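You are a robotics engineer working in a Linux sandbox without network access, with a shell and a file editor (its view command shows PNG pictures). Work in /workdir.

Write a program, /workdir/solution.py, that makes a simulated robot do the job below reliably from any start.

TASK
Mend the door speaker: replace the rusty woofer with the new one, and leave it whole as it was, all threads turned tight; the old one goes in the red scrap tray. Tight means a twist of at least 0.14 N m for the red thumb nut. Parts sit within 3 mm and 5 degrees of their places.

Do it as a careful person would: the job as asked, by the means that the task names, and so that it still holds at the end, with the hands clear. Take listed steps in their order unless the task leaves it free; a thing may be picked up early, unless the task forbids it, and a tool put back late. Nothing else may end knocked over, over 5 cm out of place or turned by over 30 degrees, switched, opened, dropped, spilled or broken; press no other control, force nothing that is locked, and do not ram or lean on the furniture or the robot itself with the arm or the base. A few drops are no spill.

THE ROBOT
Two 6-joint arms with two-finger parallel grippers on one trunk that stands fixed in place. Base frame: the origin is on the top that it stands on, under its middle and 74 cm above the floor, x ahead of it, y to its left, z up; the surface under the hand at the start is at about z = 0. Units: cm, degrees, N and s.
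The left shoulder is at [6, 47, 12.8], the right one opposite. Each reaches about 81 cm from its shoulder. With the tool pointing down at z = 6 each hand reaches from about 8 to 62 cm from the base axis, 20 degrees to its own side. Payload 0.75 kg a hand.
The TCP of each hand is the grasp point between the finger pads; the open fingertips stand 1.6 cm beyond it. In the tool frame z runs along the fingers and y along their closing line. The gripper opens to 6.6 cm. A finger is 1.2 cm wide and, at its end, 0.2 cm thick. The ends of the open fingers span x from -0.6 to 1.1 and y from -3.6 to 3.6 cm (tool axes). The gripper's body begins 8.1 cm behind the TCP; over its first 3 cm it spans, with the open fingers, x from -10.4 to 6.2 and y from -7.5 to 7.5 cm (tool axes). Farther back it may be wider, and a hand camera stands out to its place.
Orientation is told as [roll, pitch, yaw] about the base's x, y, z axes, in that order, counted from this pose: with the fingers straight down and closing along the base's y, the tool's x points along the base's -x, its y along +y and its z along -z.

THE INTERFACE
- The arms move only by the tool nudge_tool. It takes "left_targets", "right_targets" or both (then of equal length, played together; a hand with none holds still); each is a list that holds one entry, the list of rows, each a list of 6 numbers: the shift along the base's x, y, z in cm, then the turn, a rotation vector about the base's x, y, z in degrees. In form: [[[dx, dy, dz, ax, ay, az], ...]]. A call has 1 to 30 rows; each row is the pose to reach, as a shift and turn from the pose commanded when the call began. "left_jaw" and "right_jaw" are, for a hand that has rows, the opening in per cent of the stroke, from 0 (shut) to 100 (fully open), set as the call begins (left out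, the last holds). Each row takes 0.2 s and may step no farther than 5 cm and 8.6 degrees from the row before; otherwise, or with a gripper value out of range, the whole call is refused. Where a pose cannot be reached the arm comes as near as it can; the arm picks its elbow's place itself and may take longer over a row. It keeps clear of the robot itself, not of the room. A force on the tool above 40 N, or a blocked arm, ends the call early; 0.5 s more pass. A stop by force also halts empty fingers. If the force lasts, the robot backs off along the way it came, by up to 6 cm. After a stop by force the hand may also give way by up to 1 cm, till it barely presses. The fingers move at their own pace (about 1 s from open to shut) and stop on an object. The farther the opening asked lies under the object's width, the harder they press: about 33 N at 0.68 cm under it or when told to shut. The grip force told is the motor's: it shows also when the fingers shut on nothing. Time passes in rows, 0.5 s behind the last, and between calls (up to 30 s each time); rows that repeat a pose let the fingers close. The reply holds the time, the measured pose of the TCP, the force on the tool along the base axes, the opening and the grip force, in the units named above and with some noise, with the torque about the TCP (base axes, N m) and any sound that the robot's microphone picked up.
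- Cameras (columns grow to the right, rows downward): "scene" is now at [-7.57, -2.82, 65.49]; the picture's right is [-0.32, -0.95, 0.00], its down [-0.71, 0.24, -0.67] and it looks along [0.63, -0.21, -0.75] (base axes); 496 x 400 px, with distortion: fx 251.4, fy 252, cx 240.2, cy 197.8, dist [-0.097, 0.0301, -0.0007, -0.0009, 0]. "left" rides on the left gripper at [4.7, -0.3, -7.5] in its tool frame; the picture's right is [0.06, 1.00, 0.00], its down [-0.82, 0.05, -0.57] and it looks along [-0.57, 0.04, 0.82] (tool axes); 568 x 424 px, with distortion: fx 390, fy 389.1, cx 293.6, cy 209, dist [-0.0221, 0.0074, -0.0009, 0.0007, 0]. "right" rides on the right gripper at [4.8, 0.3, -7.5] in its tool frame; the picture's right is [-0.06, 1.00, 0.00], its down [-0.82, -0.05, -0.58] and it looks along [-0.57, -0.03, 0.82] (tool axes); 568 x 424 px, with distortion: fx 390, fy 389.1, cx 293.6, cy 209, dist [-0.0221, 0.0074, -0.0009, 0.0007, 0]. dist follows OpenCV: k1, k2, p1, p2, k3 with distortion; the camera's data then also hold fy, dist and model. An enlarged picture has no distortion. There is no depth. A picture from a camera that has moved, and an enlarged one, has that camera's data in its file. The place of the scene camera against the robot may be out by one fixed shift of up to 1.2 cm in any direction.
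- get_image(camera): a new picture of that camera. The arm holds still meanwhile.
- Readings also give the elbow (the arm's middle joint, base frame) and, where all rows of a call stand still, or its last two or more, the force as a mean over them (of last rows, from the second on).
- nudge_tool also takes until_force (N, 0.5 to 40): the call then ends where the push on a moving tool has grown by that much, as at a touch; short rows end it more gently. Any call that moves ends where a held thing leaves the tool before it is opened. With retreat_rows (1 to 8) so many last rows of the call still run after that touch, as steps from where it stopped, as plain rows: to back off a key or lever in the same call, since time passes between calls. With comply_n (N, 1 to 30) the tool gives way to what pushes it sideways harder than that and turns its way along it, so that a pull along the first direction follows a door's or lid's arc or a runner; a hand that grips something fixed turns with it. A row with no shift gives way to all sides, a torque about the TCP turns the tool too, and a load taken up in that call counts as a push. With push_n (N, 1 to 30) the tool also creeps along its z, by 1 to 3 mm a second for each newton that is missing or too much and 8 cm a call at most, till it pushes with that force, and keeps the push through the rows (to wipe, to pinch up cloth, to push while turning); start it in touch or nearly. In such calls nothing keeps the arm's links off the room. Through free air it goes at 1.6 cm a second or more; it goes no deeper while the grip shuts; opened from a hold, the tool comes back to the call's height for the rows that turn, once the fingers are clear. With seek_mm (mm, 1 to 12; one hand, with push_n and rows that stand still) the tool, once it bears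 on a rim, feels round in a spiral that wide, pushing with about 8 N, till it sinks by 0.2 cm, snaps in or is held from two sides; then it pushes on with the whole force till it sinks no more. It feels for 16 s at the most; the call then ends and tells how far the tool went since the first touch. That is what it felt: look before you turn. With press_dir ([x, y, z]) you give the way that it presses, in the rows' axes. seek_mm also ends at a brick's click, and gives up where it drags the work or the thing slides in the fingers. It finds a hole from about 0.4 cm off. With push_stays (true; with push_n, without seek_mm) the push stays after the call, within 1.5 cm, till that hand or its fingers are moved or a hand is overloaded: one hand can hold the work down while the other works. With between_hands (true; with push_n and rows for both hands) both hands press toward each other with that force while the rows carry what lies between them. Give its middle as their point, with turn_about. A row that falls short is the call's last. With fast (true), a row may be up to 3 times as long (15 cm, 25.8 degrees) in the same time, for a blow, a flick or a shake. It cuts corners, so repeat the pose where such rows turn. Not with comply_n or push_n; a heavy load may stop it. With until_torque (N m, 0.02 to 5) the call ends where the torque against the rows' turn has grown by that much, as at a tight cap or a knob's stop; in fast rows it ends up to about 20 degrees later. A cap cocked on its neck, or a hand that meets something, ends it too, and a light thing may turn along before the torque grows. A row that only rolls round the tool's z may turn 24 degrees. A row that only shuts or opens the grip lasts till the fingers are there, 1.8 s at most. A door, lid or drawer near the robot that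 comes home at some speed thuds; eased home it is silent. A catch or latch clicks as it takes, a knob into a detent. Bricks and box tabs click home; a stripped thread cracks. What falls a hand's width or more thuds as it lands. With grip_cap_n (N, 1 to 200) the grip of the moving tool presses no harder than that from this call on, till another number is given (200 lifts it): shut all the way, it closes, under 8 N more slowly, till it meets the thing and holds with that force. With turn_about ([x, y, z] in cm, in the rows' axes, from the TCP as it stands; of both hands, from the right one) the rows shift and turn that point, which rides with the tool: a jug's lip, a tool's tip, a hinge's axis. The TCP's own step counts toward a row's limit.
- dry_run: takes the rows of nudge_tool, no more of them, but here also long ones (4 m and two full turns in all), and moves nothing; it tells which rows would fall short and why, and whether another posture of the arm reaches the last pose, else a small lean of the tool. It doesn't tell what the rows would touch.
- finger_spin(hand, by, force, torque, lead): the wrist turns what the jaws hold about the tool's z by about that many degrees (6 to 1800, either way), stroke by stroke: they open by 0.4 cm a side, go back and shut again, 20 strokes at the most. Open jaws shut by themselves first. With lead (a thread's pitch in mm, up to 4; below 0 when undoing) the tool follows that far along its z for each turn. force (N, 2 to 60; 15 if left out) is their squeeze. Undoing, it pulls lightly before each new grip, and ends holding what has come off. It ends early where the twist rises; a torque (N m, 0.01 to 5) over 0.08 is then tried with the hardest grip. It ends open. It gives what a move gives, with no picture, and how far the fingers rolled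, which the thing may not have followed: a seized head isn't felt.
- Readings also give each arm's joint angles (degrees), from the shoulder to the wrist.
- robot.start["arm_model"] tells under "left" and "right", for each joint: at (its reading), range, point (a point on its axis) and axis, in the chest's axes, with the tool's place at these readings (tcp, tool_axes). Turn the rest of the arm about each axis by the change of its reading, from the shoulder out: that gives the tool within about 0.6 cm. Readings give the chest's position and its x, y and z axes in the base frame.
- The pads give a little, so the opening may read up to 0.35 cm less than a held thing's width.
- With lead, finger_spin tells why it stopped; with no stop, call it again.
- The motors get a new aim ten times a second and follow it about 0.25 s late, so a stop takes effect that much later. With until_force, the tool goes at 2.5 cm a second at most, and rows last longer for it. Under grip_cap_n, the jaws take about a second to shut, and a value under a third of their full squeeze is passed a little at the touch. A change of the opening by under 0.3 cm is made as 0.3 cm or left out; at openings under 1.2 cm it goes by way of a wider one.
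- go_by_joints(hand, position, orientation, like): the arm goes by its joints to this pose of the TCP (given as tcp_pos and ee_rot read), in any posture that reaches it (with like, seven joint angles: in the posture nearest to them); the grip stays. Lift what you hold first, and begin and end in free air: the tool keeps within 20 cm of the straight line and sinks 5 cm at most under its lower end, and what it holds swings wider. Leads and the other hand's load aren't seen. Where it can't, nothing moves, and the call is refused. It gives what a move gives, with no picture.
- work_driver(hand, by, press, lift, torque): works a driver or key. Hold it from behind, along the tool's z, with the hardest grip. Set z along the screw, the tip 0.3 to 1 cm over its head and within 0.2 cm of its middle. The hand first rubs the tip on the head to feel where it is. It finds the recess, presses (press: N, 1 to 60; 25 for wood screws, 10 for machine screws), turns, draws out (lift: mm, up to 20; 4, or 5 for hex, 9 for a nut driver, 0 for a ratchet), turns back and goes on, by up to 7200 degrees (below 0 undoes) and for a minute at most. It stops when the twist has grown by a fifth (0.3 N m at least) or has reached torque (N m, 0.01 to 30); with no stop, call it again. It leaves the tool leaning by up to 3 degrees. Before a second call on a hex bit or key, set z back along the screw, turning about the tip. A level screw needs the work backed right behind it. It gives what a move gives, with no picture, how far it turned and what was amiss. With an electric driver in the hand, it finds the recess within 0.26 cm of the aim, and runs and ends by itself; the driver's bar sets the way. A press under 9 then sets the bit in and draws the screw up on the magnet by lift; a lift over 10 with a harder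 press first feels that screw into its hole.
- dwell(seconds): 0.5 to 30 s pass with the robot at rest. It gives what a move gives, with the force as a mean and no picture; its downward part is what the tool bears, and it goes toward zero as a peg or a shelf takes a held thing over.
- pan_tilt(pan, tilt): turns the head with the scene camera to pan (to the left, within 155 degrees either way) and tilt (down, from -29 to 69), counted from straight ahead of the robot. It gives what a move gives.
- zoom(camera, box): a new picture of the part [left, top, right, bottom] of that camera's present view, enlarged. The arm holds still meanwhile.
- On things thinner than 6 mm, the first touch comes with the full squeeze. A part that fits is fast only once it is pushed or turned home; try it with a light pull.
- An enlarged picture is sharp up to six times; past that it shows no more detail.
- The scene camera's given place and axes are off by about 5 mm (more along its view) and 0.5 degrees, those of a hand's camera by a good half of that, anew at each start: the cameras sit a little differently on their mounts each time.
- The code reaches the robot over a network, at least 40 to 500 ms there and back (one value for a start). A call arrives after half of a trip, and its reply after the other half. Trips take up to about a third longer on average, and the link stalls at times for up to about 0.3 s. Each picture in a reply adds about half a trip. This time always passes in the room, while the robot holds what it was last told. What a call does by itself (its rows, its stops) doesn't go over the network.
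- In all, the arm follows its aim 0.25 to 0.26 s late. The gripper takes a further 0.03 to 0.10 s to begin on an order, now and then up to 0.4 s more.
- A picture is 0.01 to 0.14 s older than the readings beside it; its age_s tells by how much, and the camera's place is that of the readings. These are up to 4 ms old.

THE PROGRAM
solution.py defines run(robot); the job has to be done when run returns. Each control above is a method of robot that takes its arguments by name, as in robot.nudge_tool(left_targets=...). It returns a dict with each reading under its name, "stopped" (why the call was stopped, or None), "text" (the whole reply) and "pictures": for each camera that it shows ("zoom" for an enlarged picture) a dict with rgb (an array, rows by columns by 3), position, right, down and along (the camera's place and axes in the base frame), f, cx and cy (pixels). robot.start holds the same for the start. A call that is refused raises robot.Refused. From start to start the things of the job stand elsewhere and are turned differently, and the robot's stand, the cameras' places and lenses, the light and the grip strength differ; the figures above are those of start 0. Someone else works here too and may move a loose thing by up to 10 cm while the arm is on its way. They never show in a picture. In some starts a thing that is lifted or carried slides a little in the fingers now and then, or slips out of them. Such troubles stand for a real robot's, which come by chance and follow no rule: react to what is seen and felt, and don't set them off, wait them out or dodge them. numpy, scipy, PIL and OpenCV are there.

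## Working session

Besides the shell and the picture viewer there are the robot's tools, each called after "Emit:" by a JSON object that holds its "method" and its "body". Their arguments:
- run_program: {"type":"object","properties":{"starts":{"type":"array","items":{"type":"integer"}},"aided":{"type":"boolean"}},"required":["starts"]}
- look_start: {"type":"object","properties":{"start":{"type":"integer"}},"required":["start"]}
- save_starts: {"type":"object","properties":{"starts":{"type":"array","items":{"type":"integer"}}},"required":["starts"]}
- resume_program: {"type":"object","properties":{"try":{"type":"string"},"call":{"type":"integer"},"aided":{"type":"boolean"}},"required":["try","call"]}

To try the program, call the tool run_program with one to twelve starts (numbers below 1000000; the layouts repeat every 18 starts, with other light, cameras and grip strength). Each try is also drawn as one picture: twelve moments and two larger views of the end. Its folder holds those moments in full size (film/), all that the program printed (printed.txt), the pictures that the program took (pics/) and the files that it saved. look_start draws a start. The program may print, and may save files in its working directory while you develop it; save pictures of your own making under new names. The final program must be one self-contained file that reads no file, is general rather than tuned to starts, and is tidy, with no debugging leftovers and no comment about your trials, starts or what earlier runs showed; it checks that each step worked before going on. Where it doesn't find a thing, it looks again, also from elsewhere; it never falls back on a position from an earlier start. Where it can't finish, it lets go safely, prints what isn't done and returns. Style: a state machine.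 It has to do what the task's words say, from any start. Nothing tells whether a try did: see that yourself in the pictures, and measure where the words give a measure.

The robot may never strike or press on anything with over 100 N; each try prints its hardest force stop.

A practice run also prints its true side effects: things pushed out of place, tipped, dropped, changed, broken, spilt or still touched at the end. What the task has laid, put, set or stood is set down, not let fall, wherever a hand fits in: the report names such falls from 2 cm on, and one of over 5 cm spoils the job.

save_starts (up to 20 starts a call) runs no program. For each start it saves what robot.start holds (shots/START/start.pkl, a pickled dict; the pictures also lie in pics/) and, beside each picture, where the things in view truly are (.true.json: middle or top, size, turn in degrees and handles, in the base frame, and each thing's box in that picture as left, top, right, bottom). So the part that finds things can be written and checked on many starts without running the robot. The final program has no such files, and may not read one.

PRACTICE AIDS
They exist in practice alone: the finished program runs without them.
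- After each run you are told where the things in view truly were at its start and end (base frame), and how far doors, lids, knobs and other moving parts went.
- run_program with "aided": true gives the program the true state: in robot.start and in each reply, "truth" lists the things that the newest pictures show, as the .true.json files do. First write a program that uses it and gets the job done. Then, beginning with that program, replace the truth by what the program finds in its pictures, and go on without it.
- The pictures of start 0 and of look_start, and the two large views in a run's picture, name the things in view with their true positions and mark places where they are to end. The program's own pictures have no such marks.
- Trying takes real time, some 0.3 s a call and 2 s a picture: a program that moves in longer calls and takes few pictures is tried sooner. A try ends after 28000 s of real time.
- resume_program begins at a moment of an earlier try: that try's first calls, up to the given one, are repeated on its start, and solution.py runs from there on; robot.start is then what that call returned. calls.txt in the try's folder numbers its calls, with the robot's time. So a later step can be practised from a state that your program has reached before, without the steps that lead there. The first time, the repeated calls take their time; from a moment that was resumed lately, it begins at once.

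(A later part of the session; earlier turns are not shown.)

View /tmp/m.png

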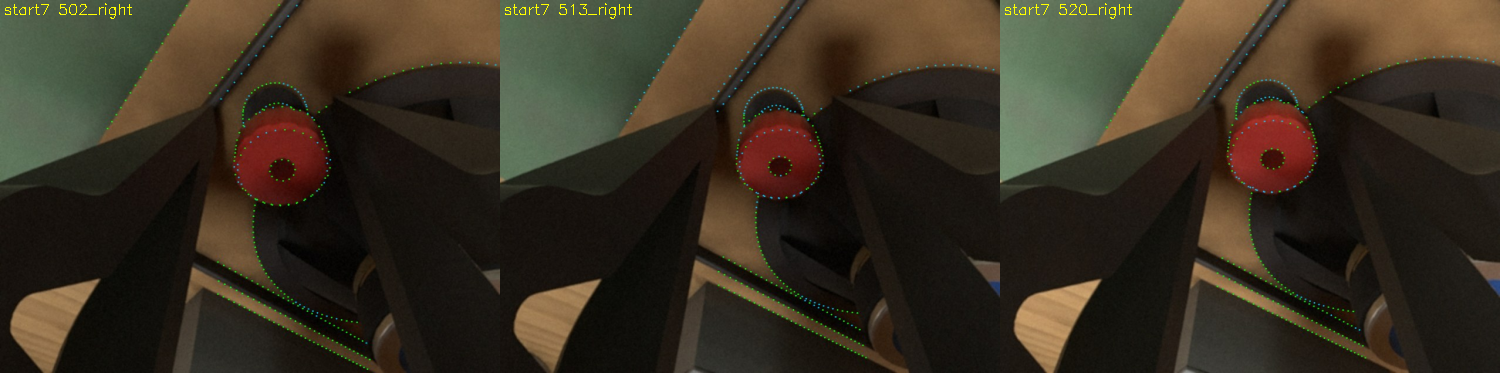

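```bash
cd /workdir && ls -la . src dev && wc -l src/*.py && ls runs
```

```text
.:
total 168
drwxr-xr-x  8 agent agent   4096 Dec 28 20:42 .
drwxr-xr-x 22 root  root    4096 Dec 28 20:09 ..
drwxr-xr-x  2 agent agent   4096 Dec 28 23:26 dev
drwxr-xr-x  2 agent agent   4096 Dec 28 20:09 pics
drwxr-xr-x 36 agent agent   4096 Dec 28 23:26 runs
drwxr-xr-x 20 agent agent   4096 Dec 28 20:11 shots
-rw-r--r--  1 agent agent 134583 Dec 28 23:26 solution.py
drwxr-xr-x  2 agent agent   4096 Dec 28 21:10 src
drwxr-xr-x  3 agent agent   4096 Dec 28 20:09 start0

dev:
total 384
drwxr-xr-x 2 agent agent   4096 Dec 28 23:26 .
drwxr-xr-x 8 agent agent   4096 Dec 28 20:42 ..
-rwxr-xr-x 1 agent agent    565 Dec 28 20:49 build.py
-rw-r--r-- 1 agent agent    303 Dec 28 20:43 core.py
-rw-r--r-- 1 agent agent   1151 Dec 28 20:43 dbg.py
-rw-r--r-- 1 agent agent   1376 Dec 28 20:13 e1.py
-rw-r--r-- 1 agent agent    622 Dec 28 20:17 e2.py
-rw-r--r-- 1 agent agent    813 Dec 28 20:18 e3.py
-rw-r--r-- 1 agent agent    974 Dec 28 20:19 e4.py
-rw-r--r-- 1 agent agent    412 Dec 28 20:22 e5.py
-rw-r--r-- 1 agent agent   1767 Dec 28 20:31 e6.py
-rw-r--r-- 1 agent agent   1061 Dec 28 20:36 e7.py
-rw-r--r-- 1 agent agent    402 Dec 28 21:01 ed.py
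-rw-r--r-- 1 agent agent   1101 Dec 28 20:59 fing.pkl
-rw-r--r-- 1 agent agent    476 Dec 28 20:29 g1.py
-rw-r--r-- 1 agent agent   3057 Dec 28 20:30 g2.py
-rw-r--r-- 1 agent agent    727 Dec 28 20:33 g3.py
-rw-r--r-- 1 agent agent   2370 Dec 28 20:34 g4.py
-rw-r--r-- 1 agent agent   1412 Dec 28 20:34 g5.py
-rw-r--r-- 1 agent agent   1812 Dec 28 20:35 g6.py
-rw-r--r-- 1 agent agent   1192 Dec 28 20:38 g7.py
-rw-r--r-- 1 agent agent   3543 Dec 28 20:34 geo.py
-rw-r--r-- 1 agent agent   4893 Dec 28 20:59 gfit.py
-rw-r--r-- 1 agent agent   1271 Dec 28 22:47 h1.py
-rw-r--r-- 1 agent agent    811 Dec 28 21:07 k1.py
-rw-r--r-- 1 agent agent   2254 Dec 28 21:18 k2.py
-rw-r--r-- 1 agent agent   2520 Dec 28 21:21 k3.py
-rw-r--r-- 1 agent agent   1635 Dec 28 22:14 k4.py
-rw-r--r-- 1 agent agent   2146 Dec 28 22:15 k5.py
-rw-r--r-- 1 agent agent    743 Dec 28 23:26 k6.py
-rw-r--r-- 1 agent agent    842 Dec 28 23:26 k7.py
-rwxr-xr-x 1 agent agent    308 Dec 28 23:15 lg.sh
-rwxr-xr-x 1 agent agent    976 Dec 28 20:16 mont.py
-rw-r--r-- 1 agent agent   2098 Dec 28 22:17 n1.py
-rwxr-xr-x 1 agent agent    796 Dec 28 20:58 ov.py
-rw-r--r-- 1 agent agent   1377 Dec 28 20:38 plot.py
-rw-r--r-- 1 agent agent 154762 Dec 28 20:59 pnp.pkl
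-rw-r--r-- 1 agent agent    702 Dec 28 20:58 s1.py
-rw-r--r-- 1 agent agent   1109 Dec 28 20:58 s2.py
-rw-r--r-- 1 agent agent   1053 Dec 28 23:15 s3.py
-rw-r--r-- 1 agent agent   1404 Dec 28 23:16 s4.py
-rw-r--r-- 1 agent agent   1181 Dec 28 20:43 t1.py
-rw-r--r-- 1 agent agent   8633 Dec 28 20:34 vis.py
-rw-r--r-- 1 agent agent   5206 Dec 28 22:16 wrap.py
-rw-r--r-- 1 agent agent    598 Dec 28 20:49 x1.py
-rw-r--r-- 1 agent agent    795 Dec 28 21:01 x2.py
-rw-r--r-- 1 agent agent    268 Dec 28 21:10 x3.py
-rw-r--r-- 1 agent agent   1225 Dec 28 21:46 x4.py
-rw-r--r-- 1 agent agent   1098 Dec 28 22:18 x5.py
-rw-r--r-- 1 agent agent   1756 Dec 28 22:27 x6.py
-rw-r--r-- 1 agent agent   1254 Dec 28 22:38 x7.py
-rw-r--r-- 1 agent agent    947 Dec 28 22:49 x8.py
-rw-r--r-- 1 agent agent   2263 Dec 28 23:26 x9.py
-rw-r--r-- 1 agent agent    875 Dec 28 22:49 xc.py
-rw-r--r-- 1 agent agent   3077 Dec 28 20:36 xlib.py

src:
total 80
drwxr-xr-x 2 agent agent  4096 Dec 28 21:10 .
drwxr-xr-x 8 agent agent  4096 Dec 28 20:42 ..
-rw-r--r-- 1 agent agent  1833 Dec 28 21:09 a_geometry.py
-rw-r--r-- 1 agent agent  5334 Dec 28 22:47 b_shapes.py
-rw-r--r-- 1 agent agent  7927 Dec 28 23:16 c_vision.py
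-rw-r--r-- 1 agent agent  8875 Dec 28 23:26 d_arm.py
-rw-r--r-- 1 agent agent 11367 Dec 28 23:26 e_belief.py
-rw-r--r-- 1 agent agent 12596 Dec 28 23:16 f_job.py
-rw-r--r-- 1 agent agent  9515 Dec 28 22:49 g_job.py
   72 src/a_geometry.py
  126 src/b_shapes.py
  154 src/c_vision.py
  180 src/d_arm.py
  222 src/e_belief.py
  264 src/f_job.py
  202 src/g_job.py
 1220 total
002_start0
003_start0
004_start0
005_start0
006_start0
007_start0
008_start0
009_start0
009_start1
009_start7
010_start0
011_start0
011_start7
012_start0
012_start1
012_start7
013_start0
013_start1
014_start0
014_start1
014_start7
015_start0
016_start0
017_start0
018_start0
019_start0
020_start0
021_start0
022_start0
023_start0
023_start2
023_start7
024_start0
025_start0
```

```bash
cd /workdir && cat src/a_geometry.py src/b_shapes.py src/c_vision.py
```

```text
"""Mend the door speaker.

Cover off, thumb nuts off, rusty woofer into the tray, new woofer onto the studs,
nuts on and tight, cover back on.  The parts are found by laying edge models over the
pictures; one Kalman filter holds their poses together with the errors of the cameras
and of the arms' joints.  Lengths are in cm, angles in degrees.
"""
from collections import Counter, namedtuple

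import cv2
import numpy as np
from numpy.linalg import inv, norm, solve
from scipy.spatial import ConvexHull
from scipy.spatial.transform import Rotation


# ---------------------------------------------------------------- poses

def turn(vector):
    return cv2.Rodrigues(np.radians(np.array(vector, float)))[0]


def turn_of(R):
    return Rotation.from_matrix(R).as_rotvec(degrees=True)


def frame(position=(0, 0, 0), R=np.eye(3)):
    T = np.eye(4)
    T[:3, :3], T[:3, 3] = R, position
    return T


def flat(x, y, z, yaw=0):
    return frame((x, y, z), turn((0, 0, yaw)))


def yaw_of(T):
    return np.degrees(np.arctan2(T[1, 0], T[0, 0]))


def tilt_of(T):
    return np.degrees(np.arccos(np.clip(T[2, 2], -1, 1)))


def raised(T, height):
    return flat(0, 0, height) @ T


def twist(change):
    return frame(change[:3], turn(change[3:]))


def gap(goal, T):
    """Shift and turn from T to goal, along the axes that both are given in."""
    return np.r_[goal[:3, 3] - T[:3, 3], turn_of(goal[:3, :3] @ T[:3, :3].T)]


def put(T, points):
    return np.asarray(points) @ T[:3, :3].T + T[:3, 3]


def unit(v):
    return v / np.maximum(norm(v, axis=-1, keepdims=True), 1e-9)


def adjoint(T):
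    """Carries a small shift and turn from the frame T into the frame that T is given in."""
    R = T[:3, :3]
    return np.block([[R, np.radians(np.cross(T[:3, 3], R.T).T)], [0 * R, R]])


DOWN = frame(R=np.diag([-1.0, 1.0, -1.0]))


# ---------------------------------------------------------------- shapes

def box(length, width, x=0, y=0):
    return np.array([[1, -1], [1, 1], [-1, 1], [-1, -1]]) * (length / 2, width / 2) + (x, y)


def disc(radius, x=0, y=0, n=40):
    t = np.arange(n) * 2 * np.pi / n
    return np.c_[np.cos(t), np.sin(t)] * radius * (1 + (np.pi / n) ** 2 / 3) + (x, y)


# How the tone changes on crossing an edge outwards: weights on the steps in
# brightness and in redness, and on their sizes where the sign is unknown.
PLAIN = (0, 0, 0, 0)
DARK = (1.3, 0, 0, 0)
SHADE = (-2, 0, 0, 0)
FOLD = (0, 0, 3, 2)
SPOT = (3, 0, 0, 0)
WOOD = (-0.7, -1.7, 0, 0)
RED = (0, -2, 0, 0)
KNOB = (0, -2.5, 0.6, 0)
BRASS = (0.5, 0, 1.2, 2)
RUBBER = (0.7, 1.8, 0, 0)
GREY = (0, 0, 0.5, 3.5)
COOL = (0, 2.2, 0, 0)
STEEL = (0.8, 0, 0.3, 3.5)
RUST = (0.5, 0, 0.7, 2.5)
RUSTY_CAP = (-0.5, 0, 0.7, 2.5)
HOLE = (0, 0, 1.5, 3)


class Solid:
    """A convex prism or frustum, with sample points along the edges that can be seen."""

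    def __init__(self, low, z0, z1, outline=PLAIN, crease=PLAIN, high=None, spacing=0.3):
        A = np.c_[low, np.full(len(low), z0)]
        B = np.c_[low if high is None else high, np.full(len(low), z1)]
        side, up = unit(np.cross(np.roll(A, -1, 0) - A, B - A)), np.array([0, 0, 1.0])
        self.corners = np.vstack([A, B])
        self.normals = np.vstack([side, up, -up])
        self.levels = np.r_[(side * A).sum(1), z1, -z0]
        rows = []
        for i in range(len(A) if any(outline + crease) else 0):
            j = (i + 1) % len(A)
            for a, b, one, other, inner in ((B[i], B[j], up, side[i], crease),
                                            (A[i], A[j], -up, side[i], PLAIN),
                                            (A[i], B[i], side[i - 1], side[i], PLAIN)):
                n = round(norm(b - a) / spacing + 0.3)
                rows += [np.r_[a + (k + 0.5) / n * (b - a), unit(b - a), one, other, outline, inner]
                         for k in range(n)]
        self.samples = np.array(rows).reshape(-1, 20)

    def hides(self, eye, points):
        rate = (points - eye) @ self.normals.T
        t = (self.levels - 0.03 - self.normals @ eye) / np.where(rate == 0, 1e-9, rate)
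        return np.where(rate < 0, t, 0).max(1).clip(0) < np.where(rate >= 0, t, 1).min(1).clip(None, 1)


BOTH = (1, -1)
STUD = 6.8                # from the baffle's middle
BAFFLE_TOP = 3.1
STUD_TOP = 4.5
FLANGE = 0.3
PITCH = 0.1
THREAD = 0.52             # how far a nut climbs before it is free
BOARD_TOP = 1.2
FINGERTIP = 1.6           # beyond the TCP


def woofer(flange, cap):
    return [Solid(disc(5.9, n=72), 0, FLANGE, flange),
            Solid(disc(5.0, n=20), FLANGE, 2.95, high=disc(2.2, n=20)),
            Solid(disc(2.75), 3.25, 4.7), cap,
            *(Solid(disc(0.95, k * STUD, n=24), 0, FLANGE, flange, spacing=0.14) for k in BOTH),
            *(Solid(box(0.8, 1.2, k * 5.9), -0.05, FLANGE + 0.05) for k in BOTH),
            *(Solid(disc(0.31, k * STUD, n=12), 0.299, 0.301, HOLE, spacing=0.15) for k in BOTH)]


def finger(k):
    blade = Solid(box(3.21, 1.546, 0.072, k * 1.159), -2.4, FINGERTIP, DARK,
                  high=box(1.0, 0.167, 0.383, k * 0.083), spacing=0.1)
    x, z = blade.samples[:, 0], blade.samples[:, 2]
    blade.samples = blade.samples[(z > -1) | ((x < 0) & (z > -2.39))]
    return [blade]


def finger_hull(k):
    return [Solid(box(3.6, 2.4, 0.05, k * 1.0), -2.4, 1.7, high=box(1.25, 0.45, 0.38, k * 0.1)),
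            Solid(box(5.2, 6, 0.2, k * 2.85), -8, -2.3, high=box(3.7, 6, 0, k * 2.85))]


NUT = [Solid(disc(1.093, n=32), 1.445, 2.353, KNOB, spacing=0.2),
       Solid(disc(1.006, n=32), 2.2, 2.487, KNOB, FOLD, spacing=0.2),
       Solid(disc(0.615, n=16), 0, 1.6, BRASS, spacing=0.2),
       Solid(disc(0.286, n=12), 2.486, 2.488, SPOT, spacing=0.15)]
SHAPES = {
    'board': [Solid(box(69.8, 27.8), BOARD_TOP - 0.02, BOARD_TOP, COOL, spacing=0.6)],
    'tray': [Solid(box(18.55, 18.55), 0, 2.62, RED, high=box(19, 19), spacing=0.5)],
    'baffle': [Solid(box(21, 16), 1.5, BAFFLE_TOP, WOOD, SHADE)]
              + [Solid(box(2.4, 16, k * 9.3), 0, 1.5) for k in BOTH]
              + [Solid(disc(0.2, k * STUD, n=12), BAFFLE_TOP, STUD_TOP) for k in BOTH]
              + [Solid(box(17.43, 0.25, 0, k * 6.465), BAFFLE_TOP, 3.75, RUBBER) for k in BOTH]
              + [Solid(box(0.25, 13.18, k * 8.59), BAFFLE_TOP, 3.75, RUBBER) for k in BOTH],
    'cover': [Solid(box(18.12, 13.9), 0, 5.8, GREY, SHADE), Solid(box(5.88, 1.33), 5.8, 7.47, DARK)],
    'rusty woofer': woofer(RUST, Solid(disc(2.58), 4.78, 4.8, RUSTY_CAP)),
    'new woofer': woofer(STEEL, Solid(disc(1.97), 4.83, 4.85, RUBBER, spacing=0.15)),
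    'right nut': NUT,
    'left nut': NUT,
}
CORNERS = {name: np.vstack([solid.corners for solid in shape]) for name, shape in SHAPES.items()}
FINGERS = {k: finger(k) for k in BOTH}
FINGER_HULLS = {k: finger_hull(k) for k in BOTH}
WRIST_HULL = [Solid(box(12, 15), -24, -8.1)]


def rim(points):
    """The corners of the points' outline, seen from above."""
    return points[ConvexHull(points[:, :2]).vertices, :2]


def outside(outline, points):
    """How far the points lie outside a convex outline; negative inside."""
    sides = ConvexHull(outline).equations
    return (points[..., :2] @ sides[:, :2].T + sides[:, 2]).max(-1)


# ---------------------------------------------------------------- pictures

def tone(rgb):
    level = np.log(rgb + 8.0)
    return np.stack([level.mean(-1), level[..., 0] - level[..., 1]], -1)


def likeness(change, step):
    """How well a change of tone across an edge matches the expected one; 1 is a clear edge."""
    return (np.concatenate([change, np.abs(change)], -1) * step).sum(-1).clip(0, 1)


def hidden(parts, points):
    out = np.zeros(len(points), bool)
    for shape, T in parts:
        back = inv(T)
        local = put(back, points)
        for solid in shape:
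            out |= solid.hides(back[:3, 3], local)
    return out


RANDOM = np.random.default_rng(0)
Fit = namedtuple('Fit', 'change weight pull hits seen share')


class View:
    """One picture. Parts are given to it as (shape, pose in the camera)."""

    def __init__(self, camera, picture):
        self.camera = camera
        self.rgb = picture['rgb'].astype(np.float32)
        self.soft = cv2.GaussianBlur(self.rgb, (0, 0), 0.7)
        self.tones = {}
        self.size = np.array(self.rgb.shape[1::-1])
        axes = np.c_[picture['right'], picture['down'], picture['along']]
        self.told = frame(picture['position'], Rotation.from_matrix(axes).as_matrix())
        self.focal = np.array([picture['f'], picture.get('fy', picture['f'])])
        self.centre = np.array([picture['cx'], picture['cy']])
        self.distortion = picture.get('dist', np.zeros(5))

    def pixel(self, points):
        depth = np.maximum(points[..., 2], 0.1)
        x, y = points[..., 0] / depth, points[..., 1] / depth
        k1, k2, p1, p2, _ = self.distortion
        r = np.minimum(x * x + y * y, 2.5)
        gain = 1 + k1 * r + k2 * r * r
        return self.centre + self.focal * np.stack([x * gain + 2 * p1 * x * y + p2 * (r + 2 * x * x),
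                                                    y * gain + p1 * (r + 2 * y * y) + 2 * p2 * x * y], -1)

    def shows(self, points):
        uv = self.pixel(points)
        return (points[..., 2] > 2) & (uv > 3).all(-1) & (uv < self.size - 4).all(-1)

    @staticmethod
    def sample(image, uv):
        uv = uv.astype(np.float32)
        return cv2.remap(image, uv[..., 0], uv[..., 1], cv2.INTER_LINEAR, borderMode=cv2.BORDER_REPLICATE)

    def edges(self, parts, others):
        """Visible edge points of the parts, their outward normals in the picture, and their steps."""
        rows = []
        for shape, T in parts:
            S = np.vstack([solid.samples for solid in shape])
            axes = (S[:, 3:12].reshape(-1, 3) @ T[:3, :3].T).reshape(-1, 9)
            rows.append(np.c_[put(T, S[:, :3]), axes, S[:, 12:]])
        points, along, one, other, outer, inner = np.split(np.vstack(rows), [3, 6, 9, 12, 16], 1)
        sight = unit(points)
        a, b = (one * sight).sum(1, keepdims=True), (other * sight).sum(1, keepdims=True)
        outline = (a < 0) != (b < 0)
        step = outer * outline + inner * ((a < -0.08) & (b < -0.08))
        out = np.cross(sight, along)
        out *= np.sign((out * (other + one * outline)).sum(1, keepdims=True))
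        keep = np.flatnonzero(step.any(1) & self.shows(points))
        keep = keep[~hidden(parts + others, points[keep])]
        points, uv = points[keep], self.pixel(points[keep])
        normal = unit(self.pixel(points + 0.01 * along[keep]) - uv)[:, ::-1] * (1, -1)
        normal *= np.sign((normal * (self.pixel(points + 0.01 * out[keep]) - uv)).sum(1, keepdims=True))
        return points, normal, step[keep]

    def seek(self, points, normal, step, reach):
        """The likeliest edges along each normal: their offsets in pixels, and how good they are."""
        offsets = np.arange(-int(reach) - 3, int(reach) + 4.0)
        line = self.pixel(points)[:, None] + offsets[:, None] * normal[:, None]
        aside = 1.2 * normal[:, None, ::-1] * (1, -1)
        line = sum(self.sample(self.soft, line + k * aside) for k in (-1, 0, 1)) / 3
        tones = tone(line)
        good = likeness(tones[:, 5:-1] - tones[:, 1:-5], step[:, None])
        slope = norm(line[:, 3:-1] - line[:, 1:-3], axis=2)
        a, b, c = slope[:, :-2], slope[:, 1:-1], slope[:, 2:]
        good *= (b >= a) & (b > c) & (good > 0.25)
        peak = offsets[3:-3] + np.clip(0.5 * (a - c) / np.minimum(a - 2 * b + c, -1e-6), -0.5, 0.5)
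        best = np.argsort(-good * np.exp(-0.3 * (peak / reach) ** 2), axis=1)[:, :4]
        return np.take_along_axis(peak, best, 1), np.take_along_axis(good, best, 1)

    def fit(self, parts, others, cov):
        """The change of the first part's pose, with prior cov, that lays all parts on their edges."""
        lead, prior = parts[0][1], inv(cov + 1e-6 * np.eye(6))
        change, reach, last = np.zeros(6), None, 0
        while last < 2:
            pose = lead @ twist(change)
            points, normal, step = self.edges([(s, pose @ inv(lead) @ T) for s, T in parts], others)
            if len(points) < 12:
                return Fit(change, np.zeros((6, 6)), np.zeros(6), 0, len(points), 0)
            local, uv = put(inv(pose), points), self.pixel(points)
            J = np.stack([((self.pixel(put(pose @ twist(e), local)) - uv) * normal).sum(1)
                          for e in 1e-3 * np.eye(6)], 1) / 1e-3
            reach = np.clip(reach / 2.4 if reach else 3 * np.sqrt((J @ cov * J).sum(1).mean()), 3, 70)
            last += reach == 3
            offsets, good = self.seek(points, normal, step, reach)
            more = hunt(J, offsets, good, change, prior, reach) if reach > 5 else np.zeros(6)
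            for scale in (2.5, 1.8, 1.3, 1.0, 0.8, 0.7):
                miss = (J @ more)[:, None] - offsets
                trust = 0.3 * good / (1 + (miss / scale) ** 2) ** 2
                miss, trust = miss[np.arange(len(J)), trust.argmax(1)], trust.max(1)
                weight = J.T @ (J * trust[:, None])
                pull = weight @ (change + more) - J.T @ (trust * miss)
                more = solve(weight + prior, pull) - change
            change = change + more
        hits = int(((np.abs(miss) < 1.2) & (trust > 0)).sum())
        return Fit(change, weight, pull, hits, len(J), hits / len(J))

    def sweep(self, parts, shifts, spacing):
        """How much of the parts' outline shows, blurred, under each of the shifts."""
        points, normal, step = (a[::len(a) // 90 + 1] for a in self.edges(parts, []))
        if len(points) < 12:
            return np.zeros(len(shifts))
        blur = max(0.8, round(0.35 * spacing * self.focal[0] / points[:, 2].mean(), 1))
        if blur not in self.tones:
            self.tones[blur] = tone(cv2.GaussianBlur(self.rgb, (0, 0), blur))
        tones = self.tones[blur]
        moved = points + shifts[:, None]
        uv = self.pixel(moved)
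        change = self.sample(tones, uv + 1.8 * blur * normal) - self.sample(tones, uv - 1.8 * blur * normal)
        shown = self.shows(moved)
        return (likeness(change, step) * shown).sum(1) / np.maximum(shown.sum(1), 0.7 * len(points))


def hunt(J, offsets, good, change, prior, reach):
    """Random search, narrowing by steps, for the further change that lays most points on an edge."""
    some = RANDOM.permutation(len(J))[:250]
    J, offsets, good = (a[some].astype(np.float32) for a in (J, offsets, good))
    cov, centre = inv(prior + J.T @ J / len(J) / (reach / 2) ** 2), np.zeros(6)
    for width in np.geomspace(max(2, reach / 6), 1.3, 12, dtype=np.float32):
        tries = centre + RANDOM.standard_normal((300, 6)) @ np.linalg.cholesky(cov).T
        tries[0] = centre
        miss = (tries.astype(np.float32) @ J.T)[:, None] - offsets.T
        score = (good.T / (1 + (miss / width) ** 2)).max(1).mean(1)
        score -= 0.002 * ((tries + change) @ prior * (tries + change)).sum(1)
        top = tries[np.argsort(-score)[:25]]
        cov, centre = 0.3 * cov + 0.7 * (top - centre).T @ (top - centre) / 25, top[:12].mean(0)
    return centre
```

```bash
cd /workdir && cat src/d_arm.py
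```

```text
# ---------------------------------------------------------------- arms

class Trouble(Exception):
    """A step cannot be done."""


class Arm:
    """One arm: its readings, its joint model with the estimated offsets, and its moves.

    Goals are true poses of the tool. A joint sags under gravity and starts to move only when its
    command has crossed its friction band, so the command is tracked and led by that much.
    """
    JOINTS = [0, 1, 3, 4, 5, 6]
    SAG = np.array([0, 1.7, 0.75, 0.8, 0.8, 0])         # per cm that a degree lowers the TCP
    BAND = np.array([0.13, 0.08, 0.4, 0.11, 0.2, 0.18])
    BENT = np.array([-360, -360, 50, -360, -360, -360])  # keeps the search on the elbow's right side
    DRAG = np.array([0, 1.3, 0, 0, 0, 0])               # more band, likewise per cm

    def __init__(self, robot, side):
        self.robot, self.side = robot, side
        self.hand = side + ' hand'
        model = robot.start['arm_model'][side]
        self.zero, self.limits, self.points, self.axes = (
            np.array(model[key])[self.JOINTS] for key in ('at', 'range', 'point', 'axis'))
        self.tip = frame(model['tcp'], Rotation.from_matrix(np.transpose(model['tool_axes'])).as_matrix())
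        self.chest = frame(robot.start['chest position'], np.transpose(robot.start['chest axes']))
        self.shoulder = put(self.chest, self.points[1])
        self.offsets, self.play, self.travel, self.read = np.zeros(6), np.eye(4), 0.0, None
        self.note(robot.start)
        self.rebase()

    def chain(self, q):
        """The tool's pose at these joint angles, and what a degree of each joint does to it."""
        T, screws = self.chest, []
        for point, axis, angle in zip(self.points, self.axes, q - self.zero):
            screws.append((put(T, point), T[:3, :3] @ axis))
            R = turn(axis * angle)
            T = T @ frame(point - R @ point, R)
        T = T @ self.tip
        points, axes = np.transpose(screws, (1, 0, 2))
        return T, np.vstack([np.radians(np.cross(axes, T[:3, 3] - points)).T, axes.T])

    def note(self, reply):
        """Takes the readings; the pose is finer than the joint angles, so these are fitted to it."""
        side = self.side
        R = Rotation.from_euler('xyz', reply[side + '_ee_rot'], degrees=True).as_matrix()
        self.q = np.array(reply[side + '_joint angles'])[self.JOINTS]
        self.width = reply[side + '_grip_width']
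        self.squeeze = reply[side + '_finger_force']
        self.force = np.array(reply[side + '_wrist_force'])
        self.torque = np.dot(reply[side + '_wrist_torque'], R[:, 2])
        read = frame(reply[side + '_tcp_pos'], R) @ DOWN
        T, J = self.chain(self.q)
        self.q += solve(J.T @ J + 1e-4 * np.eye(6), J.T @ gap(read, T))
        if self.read is not None:
            moved = gap(read, self.read)
            self.travel += norm(moved[:3]) + norm(moved[3:]) / 4
        self.read = read

    def slack(self, q):
        """Each joint's sag and half the width of its friction band."""
        lever, heavy = -self.chain(q)[1][2], self.squeeze > 10 and 5 < self.width < 6
        return lever * (self.SAG + 0.45 * heavy), self.BAND + self.DRAG * np.abs(lever)

    def relaxed(self):
        """The command that leaves every joint in the middle of its friction band."""
        return self.chain(self.q - self.slack(self.q)[0])[0]

    def rebase(self):
        """Starts the track of the command afresh, where the robot has set it by itself."""
        self.command, self.vague, self.heading = self.relaxed(), np.ones(6), np.zeros(6)

    def tool(self):
        return self.chain(self.q + self.offsets)[0] @ self.play

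    def solve_for(self, goal, q):
        """The joint angles nearest to q that give this pose, or None."""
        for _ in range(40):
            T, J = self.chain(q)
            miss = gap(goal, T)
            if norm(miss) < 1e-3:
                return q
            step = solve(J.T @ J + 1e-4 * np.eye(6), J.T @ miss)
            q = q + step / max(1, np.abs(step).max() / 25)
        return None

    def joints_for(self, goal, margin=2):
        """The joint readings that put the tool at the goal, or None if it is out of reach."""
        q = self.solve_for(goal @ inv(self.play), np.maximum(self.q + self.offsets, self.BENT))
        if q is None:
            return None
        q = (q - self.offsets + 180) % 360 - 180
        return q if ((q > self.limits[:, 0] + margin) & (q < self.limits[:, 1] - margin)).all() else None

    def change_for(self, goal):
        q = self.joints_for(goal)
        if q is None:
            raise Trouble(f'the {self.side} arm cannot reach {goal[:3, 3].round(1)}')
        return q - self.q

    def follow(self, poses, jaw=None, **options):
        """Commands these poses one after the other; False if the robot stops short."""
        options[self.side + '_targets'] = [[gap(T, self.command).tolist() for T in poses]]
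        if jaw is not None:
            options[self.side + '_jaw'] = float(np.clip(jaw / 0.066, 0, 100))
        self.reply = self.robot.nudge_tool(**options)
        self.note(self.reply)
        self.command = poses[-1]
        if self.reply['stopped'] or 'push_n' in options:
            self.rebase()
        return not self.reply['stopped']

    def drive(self, change, speed=12.0, rest=1, **options):
        """Changes the joints by so much, with the TCP on a straight line."""
        first, goal = self.q, self.q + change
        start = self.chain(first)[0][:3, 3]
        way = self.chain(goal)[0][:3, 3] - start
        swing = max(norm(self.chain(q)[1][3:] @ change) for q in (first, goal))
        n = int(np.ceil(max(7.5 * norm(way) / speed, swing / 4.2, np.abs(change).max() / 5, 1)))
        sag, band = self.slack(first)
        lead = self.solve_for(self.command, first) - first + sag
        bias, lead = (lead - self.heading * band).clip(-0.4, 0.4), lead.clip(-band, band)
        passed, heading, poses = first, np.zeros(6), []
        for t in np.arange(1, n + 1) / n:
            t = t * t * (3 - 2 * t)
            between = first + t * change
            q = self.solve_for(frame(start + t * way, self.chain(between)[0][:3, :3]), between)
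            q = between if q is None else q
            moved, (sag, band) = np.abs(q - passed) > 0.03, self.slack(q)
            heading, passed = np.where(moved, np.sign(q - passed), heading), np.where(moved, q, passed)
            lead = np.where(heading, heading * band + bias * (heading == self.heading), lead)
            poses.append(self.chain(q + lead - sag)[0])
        poses += poses[-1:] * rest
        if not all(self.follow(poses[i:i + 30], **options) for i in range(0, len(poses), 30)):
            return False
        self.heading = np.where(heading, heading, self.heading)
        self.vague += 0.04 ** 2
        spread, aim = self.vague + 0.25 ** 2, goal + lead - sag
        gain = (heading * (self.q - first) > 0.4) * self.vague / spread
        error = (self.q + heading * band - sag - aim).clip(-2 * np.sqrt(spread), 2 * np.sqrt(spread))
        self.command, self.vague = self.chain(aim + gain * error)[0], self.vague * (1 - gain)
        return True

    def move(self, goal, **options):
        return self.drive(self.change_for(goal), **options)

    def settle(self, goal, within=0.05, tries=8):
        """Creeps onto the goal. Shoulder and elbow stick most, so small errors are left to the wrist."""
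        weights = np.array([20, 20, 6, 1, 1, 1])
        for _ in range(tries):
            miss = gap(goal, self.tool())
            if norm(miss[:3] * weights[:3]) < 20 * within and norm(miss[3:]) < 0.8:
                return True
            J, free = self.chain(self.q + self.offsets)[1], np.ones(6)
            change = solve(J, miss)
            for joint, least in ((1, 0.45), (2, 0.22)):
                if abs(change[joint]) < least:
                    free[joint] = 0
                    change = np.linalg.lstsq(J * free * weights[:, None], miss * weights, rcond=None)[0]
            self.drive(0.9 * change, speed=5)
        return False

    def roll(self, angle, step=23.6, rise=0.0, **options):
        """Turns the last joint alone, clockwise for a positive angle, while the tool rises by so much."""
        n, start, self.heading = int(np.ceil(abs(angle) / step)), self.relaxed(), np.zeros(6)
        poses = [raised(start @ flat(0, 0, 0, t * angle), t * rise) for t in np.r_[np.linspace(0, 1, n + 1), 1]]
        return self.follow(poses, **options)

    def relax(self):
        self.heading = np.zeros(6)
        self.follow([self.relaxed()])

    def press(self, force, rows, **options):
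        self.follow([self.command] * rows, push_n=force, press_dir=[0, 0, -1], **options)

    def jaws(self, opening, **options):
        self.follow([self.command] * 2, jaw=opening, **options)
        return self.width
```

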